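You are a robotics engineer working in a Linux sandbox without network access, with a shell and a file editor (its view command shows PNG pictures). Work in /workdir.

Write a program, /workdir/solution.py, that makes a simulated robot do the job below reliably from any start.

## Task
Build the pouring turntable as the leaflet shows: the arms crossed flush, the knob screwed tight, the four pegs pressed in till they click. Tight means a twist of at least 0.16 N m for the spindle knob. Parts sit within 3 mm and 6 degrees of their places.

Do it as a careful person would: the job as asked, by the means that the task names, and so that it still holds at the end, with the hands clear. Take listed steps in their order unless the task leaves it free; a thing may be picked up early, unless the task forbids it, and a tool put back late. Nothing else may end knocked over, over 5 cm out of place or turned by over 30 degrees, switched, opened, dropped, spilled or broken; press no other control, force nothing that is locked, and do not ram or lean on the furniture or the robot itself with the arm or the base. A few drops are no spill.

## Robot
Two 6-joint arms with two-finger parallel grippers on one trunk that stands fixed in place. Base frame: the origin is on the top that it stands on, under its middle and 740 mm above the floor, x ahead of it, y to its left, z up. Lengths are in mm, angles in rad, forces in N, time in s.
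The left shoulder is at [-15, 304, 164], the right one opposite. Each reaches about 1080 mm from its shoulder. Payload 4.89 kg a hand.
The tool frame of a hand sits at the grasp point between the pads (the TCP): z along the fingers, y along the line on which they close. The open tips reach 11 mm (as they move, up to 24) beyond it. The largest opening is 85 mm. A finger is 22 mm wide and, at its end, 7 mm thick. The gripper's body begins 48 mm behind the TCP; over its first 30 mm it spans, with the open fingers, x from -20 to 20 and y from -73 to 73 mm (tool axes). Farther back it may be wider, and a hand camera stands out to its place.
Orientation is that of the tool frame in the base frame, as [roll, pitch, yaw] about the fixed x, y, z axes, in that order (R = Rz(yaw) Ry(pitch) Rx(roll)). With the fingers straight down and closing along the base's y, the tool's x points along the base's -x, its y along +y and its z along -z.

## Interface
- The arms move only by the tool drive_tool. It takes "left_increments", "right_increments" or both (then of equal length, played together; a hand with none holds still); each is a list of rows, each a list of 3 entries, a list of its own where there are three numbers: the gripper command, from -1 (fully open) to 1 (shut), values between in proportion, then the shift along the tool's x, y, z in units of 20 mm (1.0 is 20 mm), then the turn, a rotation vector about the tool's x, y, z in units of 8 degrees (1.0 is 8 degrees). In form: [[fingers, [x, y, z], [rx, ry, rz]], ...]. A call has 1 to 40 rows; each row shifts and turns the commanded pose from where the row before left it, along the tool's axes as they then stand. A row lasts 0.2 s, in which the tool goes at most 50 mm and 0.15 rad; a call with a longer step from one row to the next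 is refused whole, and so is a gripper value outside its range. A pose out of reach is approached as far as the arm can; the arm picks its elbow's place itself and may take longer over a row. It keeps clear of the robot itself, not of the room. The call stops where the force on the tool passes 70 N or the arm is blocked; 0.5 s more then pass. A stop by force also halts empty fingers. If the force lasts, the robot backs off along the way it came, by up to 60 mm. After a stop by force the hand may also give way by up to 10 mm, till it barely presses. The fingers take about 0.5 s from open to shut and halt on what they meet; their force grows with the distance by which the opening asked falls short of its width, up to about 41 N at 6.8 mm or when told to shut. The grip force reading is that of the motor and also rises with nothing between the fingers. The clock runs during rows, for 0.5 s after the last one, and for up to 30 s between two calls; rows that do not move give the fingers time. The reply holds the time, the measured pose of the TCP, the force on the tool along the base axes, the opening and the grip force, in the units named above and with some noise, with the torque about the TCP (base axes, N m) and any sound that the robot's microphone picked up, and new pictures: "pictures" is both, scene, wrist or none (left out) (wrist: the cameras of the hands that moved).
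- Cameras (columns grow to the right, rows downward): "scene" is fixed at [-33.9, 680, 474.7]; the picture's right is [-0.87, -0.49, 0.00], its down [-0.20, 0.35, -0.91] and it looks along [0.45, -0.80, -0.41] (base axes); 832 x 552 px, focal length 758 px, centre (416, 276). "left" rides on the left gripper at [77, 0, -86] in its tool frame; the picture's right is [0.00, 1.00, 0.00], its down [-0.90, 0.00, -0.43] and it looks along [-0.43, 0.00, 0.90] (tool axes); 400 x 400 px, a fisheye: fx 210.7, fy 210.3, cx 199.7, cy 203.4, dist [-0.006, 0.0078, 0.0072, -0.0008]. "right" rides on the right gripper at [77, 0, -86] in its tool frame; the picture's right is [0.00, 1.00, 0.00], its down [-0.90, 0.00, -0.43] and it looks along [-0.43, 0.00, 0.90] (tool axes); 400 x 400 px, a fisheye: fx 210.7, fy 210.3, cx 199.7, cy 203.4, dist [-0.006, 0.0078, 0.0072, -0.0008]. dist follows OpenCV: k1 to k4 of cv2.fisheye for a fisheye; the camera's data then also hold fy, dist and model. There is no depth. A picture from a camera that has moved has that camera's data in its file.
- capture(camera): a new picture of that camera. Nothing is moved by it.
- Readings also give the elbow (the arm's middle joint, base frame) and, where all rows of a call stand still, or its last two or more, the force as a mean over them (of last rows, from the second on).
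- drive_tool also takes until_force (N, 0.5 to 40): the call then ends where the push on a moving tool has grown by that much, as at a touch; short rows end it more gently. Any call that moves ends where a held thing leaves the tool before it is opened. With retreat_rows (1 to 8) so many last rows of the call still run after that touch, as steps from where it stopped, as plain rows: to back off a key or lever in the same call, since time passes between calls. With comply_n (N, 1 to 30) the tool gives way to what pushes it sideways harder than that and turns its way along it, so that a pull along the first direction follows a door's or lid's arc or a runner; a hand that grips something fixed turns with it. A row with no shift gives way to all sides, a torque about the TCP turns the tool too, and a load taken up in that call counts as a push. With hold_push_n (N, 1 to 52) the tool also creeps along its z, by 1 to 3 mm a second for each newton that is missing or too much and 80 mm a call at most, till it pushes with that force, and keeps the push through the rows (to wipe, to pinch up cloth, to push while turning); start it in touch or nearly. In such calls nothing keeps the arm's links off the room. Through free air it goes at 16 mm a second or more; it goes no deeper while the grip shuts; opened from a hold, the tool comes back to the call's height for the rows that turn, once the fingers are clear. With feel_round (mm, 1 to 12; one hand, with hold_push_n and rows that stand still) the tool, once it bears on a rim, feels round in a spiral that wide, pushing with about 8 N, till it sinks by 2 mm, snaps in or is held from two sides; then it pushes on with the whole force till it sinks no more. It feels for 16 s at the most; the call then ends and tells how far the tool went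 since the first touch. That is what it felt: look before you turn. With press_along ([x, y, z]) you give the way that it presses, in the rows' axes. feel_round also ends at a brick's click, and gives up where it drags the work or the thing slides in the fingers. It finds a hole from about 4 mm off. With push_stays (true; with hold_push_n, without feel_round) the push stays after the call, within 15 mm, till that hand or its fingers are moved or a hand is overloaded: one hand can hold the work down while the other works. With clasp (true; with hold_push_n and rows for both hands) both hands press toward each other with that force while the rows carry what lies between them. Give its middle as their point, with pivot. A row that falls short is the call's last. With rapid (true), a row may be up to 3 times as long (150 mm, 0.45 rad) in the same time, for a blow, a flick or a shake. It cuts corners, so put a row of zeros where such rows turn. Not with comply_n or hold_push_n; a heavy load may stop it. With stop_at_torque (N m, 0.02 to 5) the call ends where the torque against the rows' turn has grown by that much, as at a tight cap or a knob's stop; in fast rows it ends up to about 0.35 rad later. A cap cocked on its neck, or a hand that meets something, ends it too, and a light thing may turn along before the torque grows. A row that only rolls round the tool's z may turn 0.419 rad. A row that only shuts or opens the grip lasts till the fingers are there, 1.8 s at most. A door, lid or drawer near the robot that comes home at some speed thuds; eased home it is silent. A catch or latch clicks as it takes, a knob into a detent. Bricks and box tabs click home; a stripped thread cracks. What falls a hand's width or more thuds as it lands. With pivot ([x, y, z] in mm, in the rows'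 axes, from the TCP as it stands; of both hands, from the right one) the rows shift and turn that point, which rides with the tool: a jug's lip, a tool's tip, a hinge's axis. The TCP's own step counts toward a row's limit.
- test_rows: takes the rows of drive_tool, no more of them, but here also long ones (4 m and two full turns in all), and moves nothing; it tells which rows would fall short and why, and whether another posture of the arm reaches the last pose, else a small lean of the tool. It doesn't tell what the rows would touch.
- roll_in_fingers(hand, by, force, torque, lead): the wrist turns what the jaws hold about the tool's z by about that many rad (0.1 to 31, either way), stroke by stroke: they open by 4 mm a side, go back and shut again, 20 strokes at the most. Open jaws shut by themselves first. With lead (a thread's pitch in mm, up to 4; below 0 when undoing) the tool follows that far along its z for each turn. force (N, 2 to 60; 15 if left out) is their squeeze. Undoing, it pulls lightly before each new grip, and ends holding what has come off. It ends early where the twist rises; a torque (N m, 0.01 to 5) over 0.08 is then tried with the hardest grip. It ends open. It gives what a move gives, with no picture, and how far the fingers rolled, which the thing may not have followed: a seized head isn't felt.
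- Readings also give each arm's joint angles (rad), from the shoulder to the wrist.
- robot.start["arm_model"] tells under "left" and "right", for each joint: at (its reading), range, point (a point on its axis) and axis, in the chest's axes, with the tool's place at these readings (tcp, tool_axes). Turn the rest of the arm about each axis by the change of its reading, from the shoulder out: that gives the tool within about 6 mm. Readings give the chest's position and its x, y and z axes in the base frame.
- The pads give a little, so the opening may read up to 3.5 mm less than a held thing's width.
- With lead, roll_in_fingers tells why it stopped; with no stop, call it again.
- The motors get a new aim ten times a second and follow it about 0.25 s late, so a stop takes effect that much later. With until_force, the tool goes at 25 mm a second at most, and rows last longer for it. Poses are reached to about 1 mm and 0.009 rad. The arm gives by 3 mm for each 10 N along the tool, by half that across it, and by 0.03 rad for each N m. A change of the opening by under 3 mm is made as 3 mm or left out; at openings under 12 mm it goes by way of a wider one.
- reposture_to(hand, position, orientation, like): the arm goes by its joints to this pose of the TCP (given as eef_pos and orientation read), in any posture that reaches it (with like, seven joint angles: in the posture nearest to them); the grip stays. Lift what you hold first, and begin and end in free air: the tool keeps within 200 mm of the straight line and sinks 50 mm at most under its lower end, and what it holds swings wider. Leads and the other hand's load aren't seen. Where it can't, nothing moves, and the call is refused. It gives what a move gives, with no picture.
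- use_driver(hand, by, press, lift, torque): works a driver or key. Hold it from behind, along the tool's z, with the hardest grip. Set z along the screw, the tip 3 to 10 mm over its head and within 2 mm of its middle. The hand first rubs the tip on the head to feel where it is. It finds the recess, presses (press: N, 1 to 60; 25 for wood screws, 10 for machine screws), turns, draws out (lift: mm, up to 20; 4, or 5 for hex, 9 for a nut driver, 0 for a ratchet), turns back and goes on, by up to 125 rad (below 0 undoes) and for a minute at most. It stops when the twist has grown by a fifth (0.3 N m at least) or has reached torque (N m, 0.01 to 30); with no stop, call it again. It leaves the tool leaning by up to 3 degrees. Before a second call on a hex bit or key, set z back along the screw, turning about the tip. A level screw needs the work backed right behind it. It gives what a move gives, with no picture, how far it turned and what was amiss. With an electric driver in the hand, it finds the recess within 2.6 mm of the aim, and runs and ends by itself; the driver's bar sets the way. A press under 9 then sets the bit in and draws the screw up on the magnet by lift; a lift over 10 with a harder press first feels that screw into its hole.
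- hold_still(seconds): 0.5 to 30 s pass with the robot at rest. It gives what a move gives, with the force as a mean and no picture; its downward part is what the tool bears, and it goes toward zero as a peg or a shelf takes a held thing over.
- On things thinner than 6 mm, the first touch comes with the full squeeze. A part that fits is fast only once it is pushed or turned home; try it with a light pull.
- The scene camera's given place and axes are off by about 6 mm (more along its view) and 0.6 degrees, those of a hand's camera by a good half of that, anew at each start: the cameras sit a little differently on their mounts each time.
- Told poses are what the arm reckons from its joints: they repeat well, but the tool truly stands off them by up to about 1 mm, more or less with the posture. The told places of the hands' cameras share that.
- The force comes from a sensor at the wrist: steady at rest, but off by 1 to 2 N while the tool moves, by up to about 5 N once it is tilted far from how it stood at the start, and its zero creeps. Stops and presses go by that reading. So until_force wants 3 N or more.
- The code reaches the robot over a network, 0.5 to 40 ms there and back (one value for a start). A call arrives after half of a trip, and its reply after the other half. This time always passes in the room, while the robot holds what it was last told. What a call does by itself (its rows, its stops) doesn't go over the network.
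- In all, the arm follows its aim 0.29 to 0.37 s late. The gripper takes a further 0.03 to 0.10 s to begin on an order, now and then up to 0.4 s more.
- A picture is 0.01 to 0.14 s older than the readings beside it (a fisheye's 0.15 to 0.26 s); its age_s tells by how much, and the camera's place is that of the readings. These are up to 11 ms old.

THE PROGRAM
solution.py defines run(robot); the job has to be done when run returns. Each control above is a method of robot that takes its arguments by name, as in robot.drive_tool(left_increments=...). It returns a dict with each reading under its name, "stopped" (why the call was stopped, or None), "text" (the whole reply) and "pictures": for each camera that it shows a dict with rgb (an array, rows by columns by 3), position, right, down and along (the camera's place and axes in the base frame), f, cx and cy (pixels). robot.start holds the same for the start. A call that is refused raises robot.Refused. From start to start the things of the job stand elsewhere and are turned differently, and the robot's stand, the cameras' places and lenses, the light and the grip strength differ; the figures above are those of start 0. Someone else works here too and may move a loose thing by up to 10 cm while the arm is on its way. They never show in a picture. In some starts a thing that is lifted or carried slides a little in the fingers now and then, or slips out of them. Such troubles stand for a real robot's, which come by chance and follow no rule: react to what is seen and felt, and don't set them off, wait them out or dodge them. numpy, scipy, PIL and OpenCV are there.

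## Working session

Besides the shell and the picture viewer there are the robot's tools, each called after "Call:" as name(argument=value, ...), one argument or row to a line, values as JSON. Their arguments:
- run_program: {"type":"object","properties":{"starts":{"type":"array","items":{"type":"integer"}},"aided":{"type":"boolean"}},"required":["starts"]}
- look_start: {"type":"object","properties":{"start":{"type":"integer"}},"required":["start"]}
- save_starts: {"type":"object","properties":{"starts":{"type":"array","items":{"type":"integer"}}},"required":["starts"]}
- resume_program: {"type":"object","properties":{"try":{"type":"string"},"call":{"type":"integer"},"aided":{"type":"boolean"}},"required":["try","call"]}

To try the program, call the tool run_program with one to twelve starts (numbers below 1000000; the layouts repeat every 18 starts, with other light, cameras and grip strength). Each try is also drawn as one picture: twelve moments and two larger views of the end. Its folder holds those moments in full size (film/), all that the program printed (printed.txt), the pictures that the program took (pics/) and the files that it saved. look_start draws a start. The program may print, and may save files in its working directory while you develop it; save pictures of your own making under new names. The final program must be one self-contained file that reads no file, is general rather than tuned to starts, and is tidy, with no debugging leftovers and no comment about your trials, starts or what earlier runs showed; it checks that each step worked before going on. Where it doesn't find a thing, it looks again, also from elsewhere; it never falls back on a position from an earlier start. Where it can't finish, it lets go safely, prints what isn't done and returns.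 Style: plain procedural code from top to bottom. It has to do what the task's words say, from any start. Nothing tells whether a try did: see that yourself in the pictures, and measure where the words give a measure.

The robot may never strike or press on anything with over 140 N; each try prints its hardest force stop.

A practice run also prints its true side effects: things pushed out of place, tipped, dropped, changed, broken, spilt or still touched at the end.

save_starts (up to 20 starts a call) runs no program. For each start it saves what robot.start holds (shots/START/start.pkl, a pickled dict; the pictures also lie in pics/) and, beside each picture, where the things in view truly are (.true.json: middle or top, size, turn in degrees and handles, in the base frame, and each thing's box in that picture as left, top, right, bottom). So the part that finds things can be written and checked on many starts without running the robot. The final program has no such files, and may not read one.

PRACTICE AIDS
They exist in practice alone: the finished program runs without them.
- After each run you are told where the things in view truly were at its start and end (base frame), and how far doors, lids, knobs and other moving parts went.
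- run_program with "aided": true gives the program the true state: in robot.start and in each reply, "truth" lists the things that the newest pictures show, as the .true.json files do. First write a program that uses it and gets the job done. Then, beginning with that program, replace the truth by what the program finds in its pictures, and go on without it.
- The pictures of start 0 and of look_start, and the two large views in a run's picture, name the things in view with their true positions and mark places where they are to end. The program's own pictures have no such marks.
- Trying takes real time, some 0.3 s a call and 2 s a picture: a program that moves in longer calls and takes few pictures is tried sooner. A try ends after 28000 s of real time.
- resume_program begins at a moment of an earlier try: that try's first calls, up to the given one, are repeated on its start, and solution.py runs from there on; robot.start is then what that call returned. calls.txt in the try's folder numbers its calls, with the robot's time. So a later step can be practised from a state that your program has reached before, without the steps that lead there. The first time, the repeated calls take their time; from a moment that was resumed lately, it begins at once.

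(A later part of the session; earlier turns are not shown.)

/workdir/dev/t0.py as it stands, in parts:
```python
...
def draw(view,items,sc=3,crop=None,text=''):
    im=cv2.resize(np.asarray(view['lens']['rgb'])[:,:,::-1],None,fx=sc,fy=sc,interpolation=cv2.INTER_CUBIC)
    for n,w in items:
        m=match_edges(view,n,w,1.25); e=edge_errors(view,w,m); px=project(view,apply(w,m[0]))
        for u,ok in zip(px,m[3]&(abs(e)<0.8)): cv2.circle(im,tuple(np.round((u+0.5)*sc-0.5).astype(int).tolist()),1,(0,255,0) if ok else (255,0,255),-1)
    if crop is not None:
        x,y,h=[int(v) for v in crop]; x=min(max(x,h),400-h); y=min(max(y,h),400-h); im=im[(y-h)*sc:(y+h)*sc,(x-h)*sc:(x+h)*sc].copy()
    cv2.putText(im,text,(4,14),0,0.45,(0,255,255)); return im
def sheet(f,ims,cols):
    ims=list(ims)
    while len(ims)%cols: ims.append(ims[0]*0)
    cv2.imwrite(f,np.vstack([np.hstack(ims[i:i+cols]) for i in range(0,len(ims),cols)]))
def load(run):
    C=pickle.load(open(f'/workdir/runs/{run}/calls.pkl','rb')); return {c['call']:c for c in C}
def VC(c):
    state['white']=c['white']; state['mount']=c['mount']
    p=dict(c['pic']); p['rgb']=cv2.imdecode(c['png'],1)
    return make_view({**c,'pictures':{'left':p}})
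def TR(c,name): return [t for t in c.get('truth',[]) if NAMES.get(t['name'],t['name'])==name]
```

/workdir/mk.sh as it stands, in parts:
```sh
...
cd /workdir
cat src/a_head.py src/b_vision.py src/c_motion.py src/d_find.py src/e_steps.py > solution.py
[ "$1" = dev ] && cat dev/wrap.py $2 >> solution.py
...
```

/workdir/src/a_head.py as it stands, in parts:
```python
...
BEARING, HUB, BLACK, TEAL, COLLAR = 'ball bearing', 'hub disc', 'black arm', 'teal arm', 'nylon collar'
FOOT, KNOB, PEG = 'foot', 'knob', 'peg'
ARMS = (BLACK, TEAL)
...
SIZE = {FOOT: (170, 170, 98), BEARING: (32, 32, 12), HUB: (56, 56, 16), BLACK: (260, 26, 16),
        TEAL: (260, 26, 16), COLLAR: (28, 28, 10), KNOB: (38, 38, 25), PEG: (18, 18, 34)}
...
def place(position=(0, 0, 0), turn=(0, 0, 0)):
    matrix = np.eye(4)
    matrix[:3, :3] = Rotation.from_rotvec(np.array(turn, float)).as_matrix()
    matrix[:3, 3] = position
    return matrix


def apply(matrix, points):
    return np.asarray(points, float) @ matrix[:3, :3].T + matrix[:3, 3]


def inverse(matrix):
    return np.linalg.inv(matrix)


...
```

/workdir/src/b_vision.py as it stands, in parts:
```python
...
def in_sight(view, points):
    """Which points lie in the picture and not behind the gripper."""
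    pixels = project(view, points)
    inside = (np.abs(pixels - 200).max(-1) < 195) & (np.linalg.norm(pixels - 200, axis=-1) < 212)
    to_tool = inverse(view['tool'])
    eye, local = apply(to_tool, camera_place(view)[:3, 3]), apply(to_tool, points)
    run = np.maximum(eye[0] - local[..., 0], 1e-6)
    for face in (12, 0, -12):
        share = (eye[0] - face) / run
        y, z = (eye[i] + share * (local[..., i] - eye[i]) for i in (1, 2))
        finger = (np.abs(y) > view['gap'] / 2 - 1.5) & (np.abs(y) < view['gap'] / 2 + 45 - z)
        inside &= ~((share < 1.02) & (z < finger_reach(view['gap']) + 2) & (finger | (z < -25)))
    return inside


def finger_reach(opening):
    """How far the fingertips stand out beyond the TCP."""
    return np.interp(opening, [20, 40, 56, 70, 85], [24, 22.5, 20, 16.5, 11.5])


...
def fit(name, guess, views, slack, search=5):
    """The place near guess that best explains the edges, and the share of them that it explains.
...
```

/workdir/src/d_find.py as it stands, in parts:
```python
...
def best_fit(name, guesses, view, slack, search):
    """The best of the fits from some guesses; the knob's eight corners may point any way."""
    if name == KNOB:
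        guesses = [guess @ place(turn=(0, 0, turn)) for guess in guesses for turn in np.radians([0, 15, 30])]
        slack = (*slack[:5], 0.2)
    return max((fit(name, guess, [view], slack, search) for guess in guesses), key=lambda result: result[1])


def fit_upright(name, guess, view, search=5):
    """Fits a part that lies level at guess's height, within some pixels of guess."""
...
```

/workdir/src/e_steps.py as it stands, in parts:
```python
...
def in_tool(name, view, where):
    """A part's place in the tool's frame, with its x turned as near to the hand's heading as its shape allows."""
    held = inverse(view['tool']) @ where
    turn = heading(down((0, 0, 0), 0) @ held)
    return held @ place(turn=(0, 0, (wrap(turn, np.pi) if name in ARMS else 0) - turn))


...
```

```bash
cd /workdir && cat src/e_steps.py; cat dev/wrap.py; cat dev/t0.py; cat dev/ev.py dev/f.sh; ls dev runs
```

```text
# ---------------------------------------------------------------- picking up

def open_width(name):
    return 36 if name == PEG else SIZE[name][1] + 24


def grip_at(name, where, yaw):
    """The tool's place for taking an upright part; an arm's middle comes to lie under the camera."""
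    back = ARM_GRIP if name in ARMS else 0
    return down(where[:3, 3], yaw) @ place((-back, 0, -GRIP_HEIGHT[name]))


def finger_room(name, where, yaw):
    """How far the open fingers would stay from the other loose parts."""
    fingers = apply(grip_at(name, where, yaw), [(0, side * (open_width(name) / 2 + 6), 0) for side in (-1, 1)])
    room = 25.0
    for other, places in state['loose'].items():
        for there in places:
            if distance(there, where) > 10:
                local = np.abs(apply(inverse(there), fingers)[:, :2])
                local[:, 0] = np.maximum(local[:, 0] - (SIZE[other][0] - SIZE[other][1]) / 2, 0)
                room = min(room, np.linalg.norm(local, axis=1).min() - SIZE[other][1] / 2 - 13)
    return room


def choose_yaw(name, where, avoid):
    """A heading of the hand that reaches the part and leaves the fingers room."""
    if name in ARMS:
        yaws = [wrap(heading(where), np.pi), wrap(heading(where), np.pi) - np.pi]
    else:
        yaws = sorted(np.radians(np.arange(-255, 105, 15)),
                      key=lambda yaw: 6 * abs(yaw + np.pi / 2) - min(finger_room(name, where, yaw), 15))
    yaws = sorted(yaws, key=lambda yaw: sum(abs(wrap(yaw - bad, np.pi)) < 0.5 for bad in avoid))
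    for yaw in yaws:
        grip = grip_at(name, where, yaw)
        if reachable(way_to(shifted(grip, (0, 0, 45))) + [grip]):
            return yaw
    raise Unfinished(f'the {name} lies out of reach')


def forget(name):
    where = state['loose'][name].pop(0)
    state['last seen'][name] = where[:2, 3]


def still_gripped(name):
    return abs(state['reading']['left_finger_gap'] - SIZE[name][1] + 1) < 4.5


def in_tool(name, view, where):
    """A part's place in the tool's frame, with its x turned as near to the hand's heading as its shape allows."""
    held = inverse(view['tool']) @ where
    turn = heading(down((0, 0, 0), 0) @ held)
    return held @ place(turn=(0, 0, (wrap(turn, np.pi) if name in ARMS else 0) - turn))


def pick_up(name):
    """Takes a part off the table; gives its place in the tool's frame."""
    blocked = []
    for _ in range(8):
        where = find_part(name)
        yaw = choose_yaw(name, where, blocked)
        view = look(way_to(shifted(grip_at(name, where, yaw), (0, 0, 45))), opening=open_width(name))
        where, quality = fit_upright(name, where, [view], search=10)
        if quality < 0.55 or coloured(view, name, where) < 0.3:
            forget(name)
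            continue
        if name in ARMS:
            yaw += wrap(heading(where) - yaw, np.pi)
        grip = grip_at(name, where, yaw)
        move([shifted(grip, (0, 0, 35))], rest=0)
        stopped = move([grip], step=10, rest=0, until_force=8)['stopped']
        view = look()
        where, quality = fit_upright(name, where, [view], search=3)
        if stopped or quality < 0.45 or distance(grip_at(name, where, yaw), tool()) > 4:
            blocked += [yaw] if stopped else []
            move([shifted(tool(), (0, 0, 45))])
            forget(name)
            continue
        view = look(opening=0, rest=4)
        forget(name)
        if still_gripped(name):
            held = in_tool(name, view, fit_upright(name, where, [view], 3, search=4)[0])
            move([shifted(tool(), (0, 0, 20))], step=8, rest=0)
            return held
        move([], opening=open_width(name), rest=3)
        move([shifted(tool(), (0, 0, 45))])
    raise Unfinished(f"the {name} can't be picked up")


def see_held(name, view, held):
    """The part's place in the tool's frame as a view shows it, or None if it has left the fingers."""
    if not still_gripped(name):
        return None
    return in_tool(name, view, fit_upright(name, view['tool'] @ held, [view], 1, search=2)[0])


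# ---------------------------------------------------------------- the spindle

def on_spindle(z, yaw):
    return place((*state['foot'][:2, 3], z), (0, 0, yaw))


def carrying(held, where):
    """The tool's place that brings a held part to where."""
    return where @ inverse(held)


def see_arm(name, view, yaw):
    """An arm's place on the spindle, looked for about a heading, and how well it fits."""
    fits = [fit(name, on_spindle(SEAT[name], yaw + turn), [view], (0.4, 0.4, 0.5, 0.005, 0.015, 0.06), 0)
            for turn in np.radians(np.arange(-12, 13, 3))]
    return max(fits, key=lambda result: result[1])


def hover_over_spindle(name, held, yaw):
    """Holds a part over the spindle, ready to go down. Gives its place in the tool and its heading."""
    top = SPINDLE_TOP + SIZE[name][2] / 2
    for _ in range(3):
        view = look(way_to(carrying(held, on_spindle(top + 25, yaw))))
        held = see_held(name, view, held)
        if held is None:
            return None, yaw
        if not see_foot(view):
            find_foot()
            continue
        if name == TEAL:
            state['cross'] = heading(see_arm(BLACK, view, state['cross'])[0])
            yaw += wrap(state['cross'] + np.pi / 2 - yaw, np.pi)
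        view = look([carrying(held, on_spindle(top + 4, yaw))])
        return see_held(name, view, held), yaw
    raise Unfinished("the foot doesn't stay in sight")


def middle_height(held):
    return (tool() @ held)[2, 3]


def lower(held, z, force):
    """Lowers the hand till the part's middle is at z or it touches; gives the height of that middle."""
    move([shifted(tool(), (0, 0, z - middle_height(held)))], step=2.5, rest=0, until_force=force)
    return middle_height(held)


def let_go(name):
    move([], opening=SIZE[name][1] + 16, rest=3)
    move([at_height(tool(), 150)], step=20, rest=0)


def pass_shoulder(name, held):
    """Lowers a part over the spindle's shoulder and on down; gives the height of its middle."""
    on_shoulder = SHOULDER - 3 + (0 if name == TEAL else SIZE[name][2] / 2)
    height = lower(held, SEAT[name] - 4, 4)
    if height > on_shoulder:
        height = lower(held, SEAT[name] - 4, 7)
    if height > on_shoulder:
        move([], rest=3, hold_push_n=6, feel_round=3)
        height = lower(held, SEAT[name] - 4, 4)
    return height


def find_notch(held):
    """Turns the teal arm a little each way till it drops into the black one; gives its height."""
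    start = tool() @ held
    for turn in np.radians([0.8, -0.8, 1.6, -1.6, 2.4, -2.4]):
        move([carrying(held, shifted(start, (0, 0, 3)) @ place(turn=(0, 0, turn)))], step=3)
        if lower(held, SEAT[TEAL] - 4, 4) < SEAT[TEAL] + 5:
            break
    return middle_height(held)


def thread_on(name, held, yaw):
    """Slides a held ring or arm down the spindle to its seat; tells whether it stayed in the hand."""
    for _ in range(5):
        held, yaw = hover_over_spindle(name, held, yaw)
        if held is None:
            return False
        move([carrying(held, on_spindle(SPINDLE_TOP + SIZE[name][2] / 2 + 2, yaw))])
        height = pass_shoulder(name, held)
        if name == TEAL and 5 < height - SEAT[name] < 11:
            height = find_notch(held)
        if abs(height - SEAT[name]) < 2.5:
            if name == BLACK:
                state['cross'] = heading(tool() @ held)
            let_go(name)
            return True
        move([shifted(tool(), (0, 0, SPINDLE_TOP + 30 - height))], step=8)
    raise Unfinished(f"the {name} doesn't go down to its seat")


def screw_knob(held):
    """Sets the held knob on the thread and screws it tight; tells whether it stayed in the hand."""
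    held, yaw = hover_over_spindle(KNOB, held, -np.pi / 4)
    if held is None:
        return False
    move([carrying(held, on_spindle(SPINDLE_TOP + SIZE[KNOB][2] / 2 + 2, yaw))])
    lower(held, SEAT[KNOB], 4)
    for _ in range(7):
        state['reading'] = state['robot'].roll_in_fingers(hand='left', by=12, lead=1.25, torque=0.22)
        if 'rose to the torque' in state['reading']['text']:
            break
    else:
        raise Unfinished("the knob doesn't get tight")
    let_go(KNOB)
    return True


# ---------------------------------------------------------------- the pegs

def hole_place(arm, yaw):
    """The top of the arm's end hole toward a heading, with x pointing outward."""
    flip = np.pi * (abs(wrap(heading(arm) - yaw)) > np.pi / 2)
    top = arm @ place(turn=(0, 0, flip)) @ place((PEG_CIRCLE, 0, SIZE[BLACK][2] / 2))
    return place((*top[:2, 3], ARM_TOP), (0, 0, heading(top)))


def peg_over(hole, held, out, z, lean):
    """The tool's place with the peg's tip out and z from the hole, its top leaning outward."""
    peg = hole @ place((out, 0, z), (0, np.radians(lean), 0)) @ place((0, 0, SIZE[PEG][2] / 2))
    return carrying(held, peg)


def tip_depth(hole, held):
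    return ARM_TOP - apply(tool() @ held, (0, 0, -SIZE[PEG][2] / 2))[2]


def force_in(frame):
    return frame[:3, :3].T @ state['reading']['left_force']


def enter_hole(hole, held):
    """Dips the leaning stem's edge into the hole, slides it to the wall and rights it."""
    lean = -14
    move([peg_over(hole, held, 2.5, 6, lean)], step=8, rest=2)
    zero = force_in(hole)
    move([peg_over(hole, held, 2.5, -5, lean)], step=3, rest=0)
    for out in np.arange(1.2, -2.5, -0.7):
        move([peg_over(hole, held, out, -6.5, lean)], loaded=True, rest=2)
        if force_in(hole)[0] - zero[0] > 3.5:
            break
    move([peg_over(hole, held, out + 0.6 * share, -6.5 - 2.5 * share, lean + (3 - lean) * share)
          for share in np.linspace(0, 1, 8)[1:]], loaded=True)
    move([peg_over(hole, held, out + 1, -18, 3)], step=2, loaded=True, rest=0, until_force=4)
    move([], rest=2)
    return tip_depth(hole, held) - 0.45 * (force_in(hole)[2] - zero[2]) > 8.5


def press_home():
    """Presses the peg down step by step; tells whether it clicked."""
    for _ in range(12):
        reading = move([shifted(state['aim'], (0, 0, -2))], loaded=True, rest=2)
        if 'snap' in reading['text']:
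            return True
        if reading['left_force'][2] > 24:
            break
    return False


def set_peg(held, quarter):
    """Presses the held peg into the hole at a quarter of the cross; tells whether it stayed in the hand."""
    name = ARMS[quarter % 2]
    for _ in range(10):
        yaw = state['cross'] + quarter * np.pi / 2
        hole = hole_place(on_spindle(SEAT[name], yaw), yaw)
        view = look(way_to(peg_over(hole, held, 0, 24, 0)))
        held = see_held(PEG, view, held)
        if held is None:
            return False
        see_foot(view)
        arm, quality = see_arm(name, view, yaw)
        hole = hole_place(arm, yaw)
        state['cross'] = heading(hole) - quarter * np.pi / 2
        if enter_hole(hole, held) and press_home():
            move([shifted(state['aim'], (0, 0, 16))], step=3, loaded=True)
            let_go(PEG)
            return True
        move([shifted(state['aim'], (0, 0, 30))], step=5, loaded=True, rest=0)
    raise Unfinished("a peg doesn't go into its hole")


# ---------------------------------------------------------------- the job

def build():
    move(way_to(down(LOOKOUTS[0][:3], 0)))
    park_right_arm()
    calibrate_camera()
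    while state['to do']:
        name = state['to do'][0]
        for _ in range(4):
            held = pick_up(name)
            if name == PEG:
                done = set_peg(held, len(state['to do']) - 2)
            elif name == KNOB:
                done = screw_knob(held)
            else:
                done = thread_on(name, held, 0 if name == BLACK else -np.pi / 2)
            if done:
                break
        else:
            raise Unfinished(f'the {name} keeps slipping from the fingers')
        state['to do'].pop(0)


def run(robot):
    order = [BEARING, HUB, BLACK, TEAL, COLLAR, KNOB, PEG, PEG, PEG, PEG]
    state.update({'robot': robot, 'reading': robot.start, 'opening': 85, 'white': None,
                  'to do': order, 'loose': {name: [] for name in order}, 'last seen': {}})
    try:
        build()
    except (Unfinished, robot.Refused) as trouble:
        print(f"Not finished: {trouble}. Still to fit: {', '.join(state['to do'])}.")
    lookout(LOOKOUTS[0])

# ======== practice wrapper
import pickle, time as _time, traceback, functools
np.set_printoptions(suppress=True, precision=2, linewidth=250)
_LOG=open('log.txt','w'); _CALLS=[]; _DEPTH=[0]
def log(*a): print('  '*_DEPTH[0]+' '.join(str(x) for x in a),file=_LOG,flush=True)
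def _fmt(x):
    if isinstance(x,np.ndarray) and x.shape==(4,4):
        return f"<{x[0,3]:.1f},{x[1,3]:.1f},{x[2,3]:.1f} h{np.degrees(heading(x)):.1f} t{np.degrees(tilt(x)):.1f}>"
    if isinstance(x,dict): return 'view' if 'lens' in x else 'dict'
    if isinstance(x,(list,tuple)): return '['+', '.join(_fmt(v) for v in x)+']'
    if isinstance(x,(float,np.floating)): return f'{x:.2f}'
    return str(x)
def _trace(name,enter=False):
    f=globals()[name]
    def g(*a,**k):
        if enter: log('>>',name,_fmt(a))
        _DEPTH[0]+=1
        try: r=f(*a,**k)
        finally: _DEPTH[0]-=1
        log('<<' if enter else '==',name,'' if enter else _fmt(a),'->',_fmt(r)); return r
    globals()[name]=g
class _Proxy:
    def __init__(s,r): s.r=r; s.start=r.start; s.Refused=r.Refused; s.n=0; s.pics=0
    def __getattr__(s,name):
        f=getattr(s.r,name)
        def g(**k):
            r=f(**k); s.n+=1
            if name=='test_rows':
                log(f'#{s.n} test_rows',r['text'][:160].replace('\n',' ')); return r
            extra=[l[:100].replace('(left hand): the force on the tool changed by as much as was asked; the commanded p','') for l in r['text'].split('\n') if l and not l.startswith(('left_','right_','chest','clock','left joints','right joints','picture','truth'))]
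            opts={a:(len(b) if 'incr' in a else b) for a,b in k.items()}
            if 'left_eef_pos' in r:
                T=tool_place(r)
                log(f"#{s.n} {name[:5]} {list(opts.values())} t{r['clock']:.0f} {r['left_eef_pos']} y{np.degrees(hand_yaw(T)):.1f} F{r['left_force']} gap{r['left_finger_gap']}",*extra)
            rec={a:b for a,b in r.items() if a not in('pictures',)}; rec.update(call=s.n,kind=name,opts=opts,mount=state.get('mount'),white=state.get('white'),todo=list(state.get('to do',[])))
            for cam,p in (r.get('pictures') or {}).items():
                s.pics+=1; rec['pic']={a:b for a,b in p.items() if a!='rgb'}; rec['png']=cv2.imencode('.png',np.asarray(p['rgb']))[1]
                if r.get('truth') and state.get('to do') and 'left_eef_pos' in r:
                    for t in r['truth']:
                        n={'spindle foot':FOOT,'spindle knob':KNOB,'canvas peg':PEG}.get(t['name'],t['name'])
                        if n==state['to do'][0] and np.linalg.norm(np.subtract(t['centre'],T[:3,3]))<70:
                            log('     truth',n,t['centre'],'yaw',t['yaw'],'tilt',t['tilt'],'in tool',apply(inverse(T),t['centre']).round(1))
            _CALLS.append(rec); return r
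        return g
for _n in ('pick_up','thread_on','screw_knob','set_peg','enter_hole','press_home','find_notch','find_part','calibrate_camera','hover_over_spindle'): _trace(_n,True)
for _n in globals().get('_TRACED',('see_held','see_foot','see_arm','choose_yaw','spot_parts','lower')): _trace(_n)
_fu=fit_upright
def fit_upright(name,guess,views,*a,**k):
    r=_fu(name,guess,views,*a,**k)
    if a or k: log('   fit',name,_fmt(r))
    return r
_run=run
def run(robot):
    p=_Proxy(robot)
    try: _run(p)
    except Exception: log(traceback.format_exc()); print(traceback.format_exc()[-900:])
    log('mount',state['mount'][:3,3]); print('left',state['to do'],'clock',state['reading']['clock'],'calls',p.n,'pics',p.pics)
    pickle.dump(_CALLS,open('calls.pkl','wb'))
import pickle,sys,time,json,glob
exec(open('/workdir/src/a_head.py').read()+''.join(open(f).read() for f in sorted(glob.glob('/workdir/src/[b-z]_*.py'))))
state.update({'mount':np.zeros(6),'white':None})
np.set_printoptions(suppress=True,precision=2,linewidth=220)
NAMES={'spindle foot':FOOT,'spindle knob':KNOB,'canvas peg':PEG}
def V(l,gap=85): return make_view({'pictures':{'left':l['pic']},'left_eef_pos':l['p'],'left_orientation':l['o'],'left_finger_gap':gap})
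def VF(f,gap):
    c=json.load(open(f[:-4]+'.json')); c['rgb']=cv2.imread(f)[:,:,::-1].copy()
    A=Rotation.from_matrix(np.array([c['right'],c['down'],c['along']]).T).as_matrix(); M=np.array([[0,1,0],[-0.9026,0,-0.4305],[-0.4305,0,0.9026]]).T
    R=A@M.T; p=np.array(c['position'])-R@np.array([77,0,-86.])
    return make_view({'pictures':{'left':c},'left_eef_pos':p,'left_orientation':Rotation.from_matrix(R).as_euler('xyz'),'left_finger_gap':gap})
def draw(view,items,sc=3,crop=None,text=''):
    im=cv2.resize(np.asarray(view['lens']['rgb'])[:,:,::-1],None,fx=sc,fy=sc,interpolation=cv2.INTER_CUBIC)
    for n,w in items:
        m=match_edges(view,n,w,1.25); e=edge_errors(view,w,m); px=project(view,apply(w,m[0]))
        for u,ok in zip(px,m[3]&(abs(e)<0.8)): cv2.circle(im,tuple(np.round((u+0.5)*sc-0.5).astype(int).tolist()),1,(0,255,0) if ok else (255,0,255),-1)
    if crop is not None:
        x,y,h=[int(v) for v in crop]; x=min(max(x,h),400-h); y=min(max(y,h),400-h); im=im[(y-h)*sc:(y+h)*sc,(x-h)*sc:(x+h)*sc].copy()
    cv2.putText(im,text,(4,14),0,0.45,(0,255,255)); return im
def sheet(f,ims,cols):
    ims=list(ims)
    while len(ims)%cols: ims.append(ims[0]*0)
    cv2.imwrite(f,np.vstack([np.hstack(ims[i:i+cols]) for i in range(0,len(ims),cols)]))
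def load(run):
    C=pickle.load(open(f'/workdir/runs/{run}/calls.pkl','rb')); return {c['call']:c for c in C}
def VC(c):
    state['white']=c['white']; state['mount']=c['mount']
    p=dict(c['pic']); p['rgb']=cv2.imdecode(c['png'],1)
    return make_view({**c,'pictures':{'left':p}})
def TR(c,name): return [t for t in c.get('truth',[]) if NAMES.get(t['name'],t['name'])==name]
exec(open('/workdir/dev/t0.py').read())
import os
for run in sorted(glob.glob('/workdir/runs/'+sys.argv[1]+'*')):
    run=os.path.basename(run); C=load(run); print('=====',run)
    last={}; ref=None
    for k,c in C.items():
        if 'thud' in c.get('text',''): print(k,'THUD',c['todo'][:1])
        if 'left_eef_pos' not in c: continue
        T=tool_place(c); n=c['todo'][0] if c['todo'] else None
        if 'leaves' in (c['stopped'] or '') or 'left the' in (c['stopped'] or '') or 'slip' in (c['stopped'] or ''): print(k,c['stopped'][:100])
        gripped=n and abs(c['left_finger_gap']-SIZE[n][1]+1)<3
        if not gripped: ref=None
        for t in c.get('truth') or []:
            m=NAMES.get(t['name'],t['name']); p=np.array(t['centre'])
            if 'png' not in c: continue
            if m==n and gripped and np.linalg.norm(p-T[:3,3])<50:
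                h=apply(inverse(T),p)
                if ref is not None and (np.linalg.norm(h-ref[0])>1.8 or abs(t['tilt']-ref[1])>1.5): print(k,'slide',m,ref[0].round(1),'->',h.round(1),'tilt',ref[1],t['tilt'],'tooltilt %.0f'%(180-np.degrees(tilt(T))),'gap',c['left_finger_gap'])
                ref=(h,t['tilt']); last.pop(m,None)
            elif m in SIZE and m!=PEG:
                if m in last and np.linalg.norm(p-last[m][1])>8 and p[2]<50: print(k,'moved',m,last[m][1],'->',p,'since',last[m][0],'doing',n)
                last[m]=(k,p)
f () 
{ 
    cut -c1-200 runs/$1/log.txt | awk -v a="#$2 " -v b="#$3 " 'index($0,a){p=1} index($0,b){p=0} p' | grep -v -E "find_part|test_rows|see_held|see_foot|-> \[\]";
    echo ...........
}
dev:
cal1.py
cal2.py
cal3.py
e1.py
e2.py
e3.py
e4.py
e5.py
e6.py
e7.py
e8.py
e9.py
ev.py
f.sh
lib0.py
lib1.py
mont.py
t0.py
v0.py
vis.py
wrap.py

runs:
002_start4
003_start0
004_start6
005_start6
006_start6
007_start6
008_start6
009_start0
009_start1
009_start10
009_start12
009_start17
009_start4
010_start6
011_start6
012_start6
013_start18
013_start22
013_start28
014_start19
014_start20
014_start21
014_start23
014_start24
014_start25
014_start26
014_start27
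014_start29
014_start30
014_start31
014_start32
```

View /workdir/start0/pics/000_scene.png

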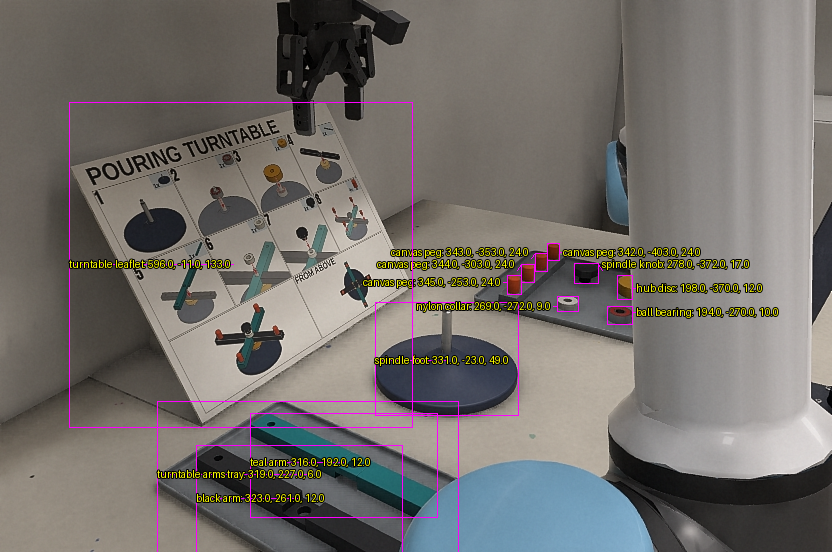

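```bash
cd /workdir && ls runs/014 runs/014_start19 start0 start0/pics; cat dev/mont.py; sed -n 1,140p runs/014_start19/log.txt | cut -c1-220
```

```text
runs/014_start19:
calls.pkl
calls.txt
film
film.png
log.txt
pics
printed.txt
solution.py

start0:
pics

start0/pics:
000_left.json
000_left.png
000_right.json
000_right.png
000_scene.json
000_scene.png
import sys,cv2,numpy as np
# mont.py out scale cols files...
out,sc,cols=sys.argv[1],float(sys.argv[2]),int(sys.argv[3])
ims=[]
for f in sys.argv[4:]:
    crop=None
    if '@' in f:
        f,c=f.split('@'); crop=[int(x) for x in c.split(',')]
    im=cv2.imread(f)
    if crop: im=im[crop[1]:crop[3],crop[0]:crop[2]]
    im=cv2.resize(im,None,fx=sc,fy=sc,interpolation=cv2.INTER_CUBIC if sc>1 else cv2.INTER_AREA)
    cv2.putText(im,f.split('/')[-1][:-4],(5,15),0,0.5,(0,255,0),1)
    ims.append(im)
h=max(i.shape[0] for i in ims); w=max(i.shape[1] for i in ims)
ims=[cv2.copyMakeBorder(i,0,h-i.shape[0],0,w-i.shape[1],0) for i in ims]
while len(ims)%cols: ims.append(np.zeros_like(ims[0]))
cv2.imwrite(out,np.vstack([np.hstack(ims[i:i+cols]) for i in range(0,len(ims),cols)]))
#1 drive [7] t2 [330.0, 0.0, 240.5] y0.1 F[0.0, 0.3, -0.3] gap85.2
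#2 drive [32] t9 [330.3, -0.1, 240.4] y-0.0 F[0.1, 0.1, -0.3] gap85.2
>> calibrate_camera []
  #3 drive [3, 'wrist'] t10 [330.1, 0.1, 239.3] y0.1 F[0.4, 0.7, 0.1] gap85.2
  #4 drive [6, 'wrist'] t12 [310.0, 101.7, 120.9] y0.1 F[0.2, -0.7, -0.1] gap85.2
  #5 drive [5, 'wrist'] t14 [267.1, 101.0, 117.1] y-0.2 F[0.2, 0.6, -0.3] gap85.2
  #6 drive [12, 'wrist'] t17 [309.9, 101.2, 199.5] y-57.4 F[0.0, -0.2, -0.8] gap85.2
  #7 drive [12, 'wrist'] t20 [291.8, 60.8, 143.6] y-114.3 F[-0.3, 0.2, 0.3] gap85.2
  #8 drive [12, 'wrist'] t23 [310.5, 100.9, 125.1] y-172.0 F[0.2, -0.5, -1.0] gap85.2
  #9 drive [10, 'wrist'] t26 [354.6, 80.9, 124.7] y-114.7 F[-0.2, 0.9, 0.7] gap85.2
  #10 drive [10, 'wrist'] t28 [268.5, 74.1, 125.6] y-57.3 F[0.3, 0.1, -0.3] gap85.2
  #11 drive [10, 'wrist'] t31 [308.9, 101.1, 199.8] y-0.4 F[0.1, 0.4, -0.9] gap85.2
  #12 drive [10, 'wrist'] t33 [310.1, 101.3, 130.2] y57.6 F[0.2, 0.6, 0.2] gap85.2
<< calibrate_camera  -> None
>> pick_up [ball bearing]
  >> find_part [ball bearing]
    #13 drive [22, 'wrist'] t40 [289.4, -299.8, 200.2] y-90.0 F[-0.4, 0.8, -0.1] gap85.2
    == spot_parts [view, ball bearing, 4] -> [<239.6,-173.2,10.0 h0.0 t0.0>]
    == spot_parts [view, hub disc, 4] -> [<248.2,-272.7,12.0 h0.0 t0.0>]
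    == spot_parts [view, black arm, 4] -> []
    == spot_parts [view, teal arm, 4] -> []
    == spot_parts [view, nylon collar, 4] -> [<314.5,-170.5,9.0 h0.0 t0.0>]
    == spot_parts [view, knob, 4] -> [<327.8,-269.8,16.5 h1.8 t0.0>]
    == spot_parts [view, peg, 7] -> [<394.1,-297.6,24.0 h0.0 t0.0>, <392.3,-247.5,24.0 h0.0 t0.0>, <388.7,-147.8,24.0 h0.0 t0.0>, <390.5,-197.8,24.0 h0.0 t0.0>]
  << find_part  -> <239.6,-173.2,10.0 h0.0 t0.0>
    #14 test_rows every row is in reach
  == choose_yaw [ball bearing, <239.6,-173.2,10.0 h0.0 t0.0>, []] -> -1.57
  #15 drive [9, 'wrist'] t44 [240.7, -172.5, 75.1] y-90.0 F[0.1, 1.0, 0.2] gap56.4
       truth ball bearing [239.0, -173.0, 10.0] yaw 92.0 tilt 0 in tool [-0.7 -1.6 65.1]
     fit ball bearing [<239.6,-172.5,10.0 h0.0 t0.0>, 0.97]
  #16 drive [1] t44 [239.3, -172.6, 64.9] y-90.0 F[0.5, -0.1, 0.6] gap56.4
  #17 drive [4, 8] t46 [239.4, -173.0, 30.5] y-90.0 F[0.8, 0.6, -0.2] gap56.4
  #18 drive [2, 'wrist'] t48 [239.5, -173.1, 30.6] y-90.0 F[0.8, 0.4, 0.2] gap56.4
       truth ball bearing [239.0, -173.0, 10.0] yaw 92.0 tilt 0 in tool [ 0.  -0.5 20.6]
     fit ball bearing [<239.6,-172.4,10.0 h0.0 t0.0>, 0.95]
  #19 drive [4, 'wrist'] t49 [239.5, -173.1, 30.7] y-90.0 F[-0.1, 1.1, 2.7] gap32.0
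       truth ball bearing [239.0, -173.0, 10.0] yaw 92.0 tilt 0 in tool [ 0.  -0.5 20.7]
     fit ball bearing [<239.3,-172.4,10.0 h0.0 t0.0>, 0.92]
  #20 drive [3] t50 [239.4, -172.8, 50.4] y-90.0 F[-0.2, 0.7, -1.6] gap32.0
<< pick_up  -> <0.6,-0.2,20.7 h-180.0 t179.8>
>> thread_on [ball bearing, <0.6,-0.2,20.7 h-180.0 t179.8>, -1.57]
  >> hover_over_spindle [ball bearing, <0.6,-0.2,20.7 h-180.0 t179.8>, -1.57]
    #21 drive [14, 'wrist'] t54 [306.5, 100.5, 149.0] y-90.0 F[0.0, 0.4, -0.1] gap32.0
         truth ball bearing [306.0, 100.0, 128.0] yaw 92.0 tilt 0 in tool [-0.5 -0.4 21. ]
         fit ball bearing [<306.2,101.1,128.3 h-90.0 t0.4>, 0.94]
    == see_held [ball bearing, view, <0.6,-0.2,20.7 h-180.0 t179.8>] -> <0.6,-0.2,20.7 h180.0 t179.8>
    == see_foot [view] -> True
    #22 drive [3, 'wrist'] t55 [306.1, 100.4, 129.3] y-90.0 F[0.4, 0.5, -0.7] gap32.0
         truth ball bearing [306.0, 101.0, 108.0] yaw 92.0 tilt 0 in tool [ 0.5 -0.2 21.3]
         fit ball bearing [<306.0,101.1,108.6 h-90.0 t0.4>, 0.96]
    == see_held [ball bearing, view, <0.6,-0.2,20.7 h180.0 t179.8>] -> <0.6,-0.2,20.7 h-180.0 t179.8>
  << hover_over_spindle  -> [<0.6,-0.2,20.7 h-180.0 t179.8>, -1.57]
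  #23 drive [2] t56 [305.1, 100.7, 125.8] y-90.0 F[0.7, 0.9, -0.5] gap32.0
    #24 drive [28, 4] t62 [305.1, 100.3, 60.6] y-90.0 F[0.2, 0.4, 0.7] gap32.0 stopped in row 28 (left hand): the force on the tool changed by as much as was asked; the commanded 
  == lower [<0.6,-0.2,20.7 h-180.0 t179.8>, 36, 4] -> 39.90
  #25 drive [3] t64 [305.1, 100.3, 60.6] y-90.0 F[0.2, 0.1, 0.3] gap47.9
  #26 drive [5] t65 [304.0, 100.5, 150.1] y-90.0 F[0.8, 0.4, -0.5] gap47.9
<< thread_on  -> True
>> pick_up [hub disc]
  >> find_part [hub disc]
  << find_part  -> <248.2,-272.7,12.0 h0.0 t0.0>
    #27 test_rows every row is in reach
  == choose_yaw [hub disc, <248.2,-272.7,12.0 h0.0 t0.0>, []] -> -2.09
  #28 drive [16, 'wrist'] t69 [247.6, -272.8, 70.4] y-120.3 F[0.8, 0.8, 0.7] gap80.1
     fit hub disc [<247.4,-262.8,12.0 h0.0 t0.0>, 0.12]
  >> find_part [hub disc]
    #29 drive [9, 'wrist'] t71 [290.4, -299.5, 200.0] y-90.0 F[1.4, 0.7, -0.5] gap80.1
    == spot_parts [view, hub disc, 4] -> [<245.4,-186.8,12.0 h0.0 t0.0>]
    == spot_parts [view, black arm, 4] -> []
    == spot_parts [view, teal arm, 4] -> []
    == spot_parts [view, nylon collar, 4] -> [<314.7,-170.4,9.0 h0.0 t0.0>]
    == spot_parts [view, knob, 4] -> [<327.8,-269.6,16.5 h1.9 t0.0>]
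    == spot_parts [view, peg, 7] -> [<392.5,-247.5,24.0 h0.0 t0.0>, <394.1,-297.4,24.0 h0.0 t0.0>, <388.9,-147.8,24.0 h0.0 t0.0>, <390.7,-197.6,24.0 h0.0 t0.0>]
  << find_part  -> <245.4,-186.8,12.0 h0.0 t0.0>
    #30 test_rows every row is in reach
  == choose_yaw [hub disc, <245.4,-186.8,12.0 h0.0 t0.0>, []] -> -2.09
  #31 drive [9, 'wrist'] t76 [245.0, -186.9, 72.3] y-120.0 F[0.2, 0.8, -0.4] gap80.1
       truth hub disc [245.0, -187.0, 12.0] yaw 93.0 tilt 0 in tool [-0.3  0.1 60.3]
     fit hub disc [<245.3,-186.7,12.0 h0.0 t0.0>, 0.93]
  #32 drive [1] t76 [245.7, -187.0, 61.3] y-120.0 F[1.3, -0.1, 0.6] gap80.1
  #33 drive [4, 8] t78 [245.9, -187.0, 26.8] y-120.0 F[0.8, -0.1, 0.0] gap80.1
  #34 drive [2, 'wrist'] t79 [245.9, -187.0, 26.9] y-120.0 F[0.7, 0.0, -0.3] gap80.1
       truth hub disc [245.0, -187.0, 12.0] yaw 93.0 tilt 0 in tool [-0.5 -0.8 14.9]
     fit hub disc [<245.4,-186.7,12.0 h0.0 t0.0>, 0.94]
  #35 drive [4, 'wrist'] t81 [245.8, -186.9, 27.0] y-120.0 F[0.1, 0.8, 2.8] gap54.7
       truth hub disc [245.0, -187.0, 12.0] yaw 93.0 tilt 0 in tool [-0.5 -0.6 15. ]
     fit hub disc [<245.7,-186.6,12.0 h0.0 t0.0>, 0.94]
  #36 drive [3] t82 [245.7, -186.9, 47.0] y-120.0 F[1.0, 0.5, -1.8] gap54.7
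<< pick_up  -> <0.1,-0.2,15.0 h-180.0 t179.8>
>> thread_on [hub disc, <0.1,-0.2,15.0 h-180.0 t179.8>, -1.57]
  >> hover_over_spindle [hub disc, <0.1,-0.2,15.0 h-180.0 t179.8>, -1.57]
    #37 drive [15, 'wrist'] t86 [303.9, 101.7, 144.7] y-89.9 F[0.6, 0.2, -0.4] gap54.7
         truth hub disc [304.0, 101.0, 130.0] yaw 123.0 tilt 0 in tool [-0.7  0.1 14.7]
         fit hub disc [<303.7,101.9,129.7 h-89.9 t0.3>, 0.87]
    == see_held [hub disc, view, <0.1,-0.2,15.0 h-180.0 t179.8>] -> <0.2,-0.2,15.0 h180.0 t179.8>
    == see_foot [view] -> True
    #38 drive [3, 'wrist'] t87 [306.0, 100.8, 124.9] y-89.9 F[-0.1, 0.2, -0.3] gap54.7
         truth hub disc [306.0, 101.0, 110.0] yaw 123.0 tilt 0 in tool [ 0.2  0.  14.9]
         fit hub disc [<305.8,101.0,109.9 h-89.9 t0.1>, 0.94]
    == see_held [hub disc, view, <0.2,-0.2,15.0 h180.0 t179.8>] -> <0.2,-0.2,15.0 h-180.0 t179.8>
  << hover_over_spindle  -> [<0.2,-0.2,15.0 h-180.0 t179.8>, -1.57]
  #39 drive [2] t88 [304.6, 100.5, 122.9] y-89.9 F[0.6, 0.6, -0.1] gap54.7
    #40 drive [24, 4] t93 [304.9, 100.5, 69.0] y-89.9 F[1.0, -0.7, 0.6] gap54.7 stopped in row 24 (left hand): the force on the tool changed by as much as was asked; the commanded 
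  == lower [<0.2,-0.2,15.0 h-180.0 t179.8>, 50, 4] -> 54.00
  #41 drive [3] t95 [304.9, 100.5, 68.9] y-89.9 F[0.5, -0.7, 0.1] gap71.6
  #42 drive [5] t96 [305.0, 101.0, 150.5] y-89.9 F[-0.3, 0.7, -1.1] gap71.6
<< thread_on  -> True
>> pick_up [black arm]
  >> find_part [black arm]
    #43 drive [15, 'wrist'] t100 [320.4, 269.3, 200.2] y-0.3 F[0.5, -0.4, -0.2] gap71.6
    == spot_parts [view, black arm, 4] -> [<310.4,366.3,12.0 h-8.8 t0.0>]
    == spot_parts [view, teal arm, 4] -> [<299.6,296.6,12.0 h-8.7 t0.0>]
    == spot_parts [view, nylon collar, 4] -> []
    == spot_parts [view, knob, 4] -> []
    == spot_parts [view, peg, 7] -> []
  << find_part  -> <310.4,366.3,12.0 h-8.8 t0.0>
    #44 test_rows every row is in reach
  == choose_yaw [black arm, <310.4,366.3,12.0 h-8.8 t0.0>, []] -> -0.15
  #45 drive [8, 'wrist'] t104 [341.5, 361.3, 75.0] y-8.6 F[0.5, -0.2, 0.3] gap49.6
     fit black arm [<310.1,365.6,12.0 h-8.7 t0.0>, 0.89]
  #46 drive [1] t105 [341.2, 360.3, 65.2] y-8.6 F[0.8, 0.5, -0.3] gap49.6
  #47 drive [4, 8] t107 [341.8, 360.8, 29.8] y-8.6 F[0.7, 0.4, 0.4] gap49.6
  #48 drive [2, 'wrist'] t108 [341.7, 360.8, 29.9] y-8.6 F[0.8, 0.4, 0.4] gap49.6
       truth black arm [310.0, 365.0, 12.0] yaw 171.0 tilt 0 in tool [32.  -0.6 17.9]
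     fit black arm [<310.1,365.7,12.0 h-8.7 t0.0>, 0.81]
  #49 drive [4, 'wrist'] t109 [341.7, 360.7, 30.0] y-8.6 F[0.3, 0.4, 0.2] gap26.0
       truth black arm [310.0, 365.0, 12.0] yaw 171.0 tilt 0 in tool [32.  -0.5 17.9]
     fit black arm [<310.1,365.5,12.0 h-8.7 t0.0>, 0.75]
  #50 drive [3] t111 [342.2, 361.2, 49.8] y-8.6 F[1.4, 0.1, -0.9] gap26.0
<< pick_up  -> <32.0,-0.0,17.9 h-179.9 t179.9>
>> thread_on [black arm, <32.0,-0.0,17.9 h-179.9 t179.9>, 0]
  >> hover_over_spindle [black arm, <32.0,-0.0,17.9 h-179.9 t179.9>, 0]
    #51 drive [14, 'wrist'] t114 [336.8, 100.3, 148.7] y-0.2 F[-0.5, -0.3, -1.3] gap26.0
         truth black arm [305.0, 100.0, 131.0] yaw 180.0 tilt 0 in tool [31.8 -0.4 17.7]
         fit black arm [<304.8,100.4,130.8 h-0.2 t0.1>, 0.65]
    == see_held [black arm, view, <32.0,-0.0,17.9 h-179.9 t179.9>] -> <32.0,0.0,17.9 h-180.0 t179.9>
    == see_foot [view] -> True
    #52 drive [3, 'wrist'] t115 [337.3, 101.2, 127.7] y0.3 F[-0.1, 0.5, -0.2] gap26.0
         truth black arm [305.0, 101.0, 110.0] yaw -180.0 tilt 0 in tool [32.3 -0.  17.7]
         fit black arm [<305.3,101.0,109.8 h0.3 t0.1>, 0.69]ls: cannot access 'runs/014': No such file or directory
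```

```bash
cd /workdir && cat > /tmp/h1.py <<'E'
exec(open('/workdir/dev/t0.py').read())
ims=[]
for run,k in (('014_start19',51),('014_start19',49),('014_start25',50),('014_start31',None)):
    C=load(run)
    if k is None:
        k=[i for i,c in C.items() if 'png' in c and c['todo'][0]==BLACK and c['left_finger_gap']<28][2]
    c=C[k]; v=VC(c); t=TR(c,BLACK)[0]; print(run,k,t['centre'],t['yaw'],t['tilt'])
    w=place(t['centre'],(0,0,np.radians(t['yaw'])))
    w,q=fit(BLACK,w,[v],(1,1,0.1,0,0,0.01),2)
    ims.append(draw(v,[(BLACK,w)],sc=2,text=f'{run} {k} {q:.2f}'))
sheet('/tmp/a.png',ims,2)
E
python3 /tmp/h1.py
```

```text
014_start19 51 [305.0, 100.0, 131.0] 180.0 0
014_start19 49 [310.0, 365.0, 12.0] 171.0 0
014_start25 50 [242.0, 58.0, 110.0] 180.0 0
014_start31 65 [395.0, -14.0, 107.0] -180.0 3
```

View /tmp/a.png

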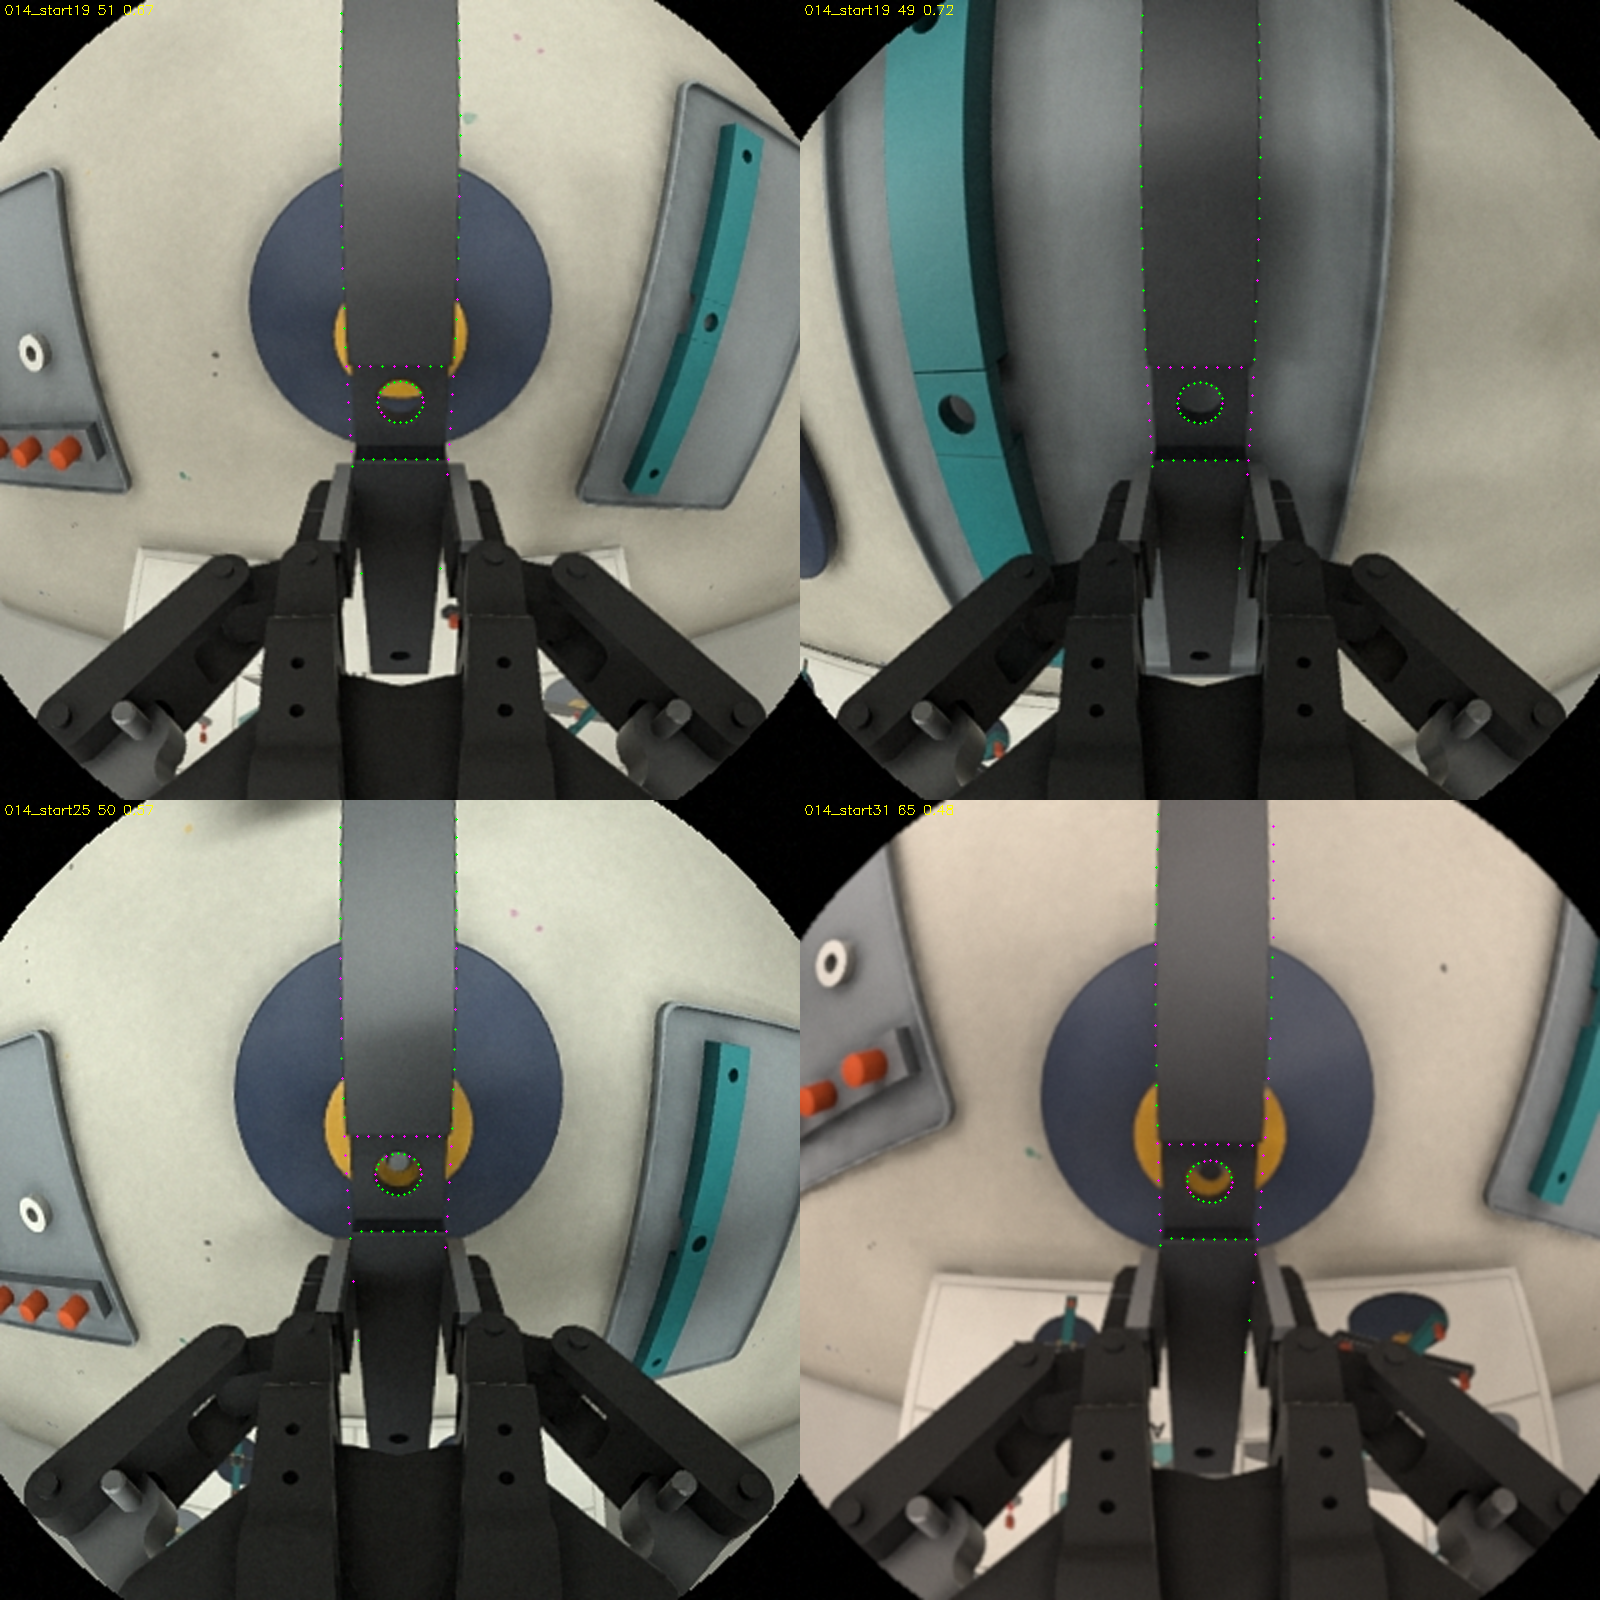

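```bash
cd /workdir && python3 - <<'E'
import re
p='src/b_vision.py'; s=open(p).read()
s=s.replace("""        inside &= ~((share < 1.02) & (z < finger_reach(view['gap']) + 2) & (finger | (z < -25)))
""","""        palm = z < np.where(np.abs(y) > 7, -25, -49)
        inside &= ~((share < 1.02) & (z < finger_reach(view['gap']) + 2) & (finger | palm))
""")
s=s.replace("""    if name == BLACK:
        points.append(""","""    if name == BLACK:
        notched = np.abs(points[0][:, 0]) < 13.2
        points[0][notched, 2] = np.minimum(points[0][notched, 2], 0)
        points.append(""")
open(p,'w').write(s)
E
cat > /tmp/h2.py <<'E'
exec(open('/workdir/dev/t0.py').read())
import os
def see(name,view,held):
    slides=[(0,0),(3,-0.045 if name in ARMS else 0)]
    guesses=[view['tool']@place((0,0,dz))@held@place(turn=(0,t,0)) for dz,t in slides]
    slack=(0.4,0.4,3,0.003,0.04,0.01) if name in ARMS else (0.4,0.4,3,0.003,0.01,0)
    w,q=best_fit(name,guesses,view,slack,3)
    return in_tool(name,view,w),q
for run in sorted(glob.glob('/workdir/runs/01[34]*')):
    run=os.path.basename(run); C=load(run); held=None; out=[]
    for k,c in C.items():
        if 'png' not in c or not c['todo']: continue
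        n=c['todo'][0]
        if n not in sys.argv[1:]: continue
        g=abs(c['left_finger_gap']-SIZE[n][1]+1)<3
        if not g: held=None; continue
        v=VC(c); T=v['tool']; ts=[t for t in TR(c,n) if np.linalg.norm(np.subtract(t['centre'],T[:3,3]))<60]
        if not ts: continue
        t=ts[0]
        if held is None:
            w=place(t['centre'],(0,0,np.radians(t['yaw']))); w[2,3]=round(w[2,3]) if n!=KNOB else 16.5
            held=in_tool(n,v,fit_upright(n,w,v,3)[0]); h0=held; tr0=apply(inverse(T),t['centre']); out.append(f'\n  {n} #{k}:')
        h,q=see(n,v,held)
        d=inverse(h0)@h; r=Rotation.from_matrix(d[:3,:3]).as_rotvec(degrees=True)
        out.append(f"[{(h[:3,3]-h0[:3,3]).round(1)} r{r[1]:.1f} q{q:.2f} | tr dz{(apply(inverse(T),t['centre'])-tr0)[2]:.1f} t{t['tilt']}]")
    print(run,*out)
E
python3 /tmp/h2.py 'black arm' 'teal arm'
```

```text
Traceback (most recent call last):
  File "/tmp/h2.py", line 22, in <module>
    held=in_tool(n,v,fit_upright(n,w,v,3)[0]); h0=held; tr0=apply(inverse(T),t['centre']); out.append(f'\n  {n} #{k}:')
                     ~~~~~~~~~~~^^^^^^^^^
  File "<string>", line 519, in fit_upright
  File "<string>", line 317, in fit
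  File "<string>", line 270, in match_edges
  File "<string>", line 120, in camera_place
ValueError: matmul: Input operand 1 has a mismatch in its core dimension 0, with gufunc signature (n?,k),(k,m?)->(n?,m?) (size 6 is different from 4)
```

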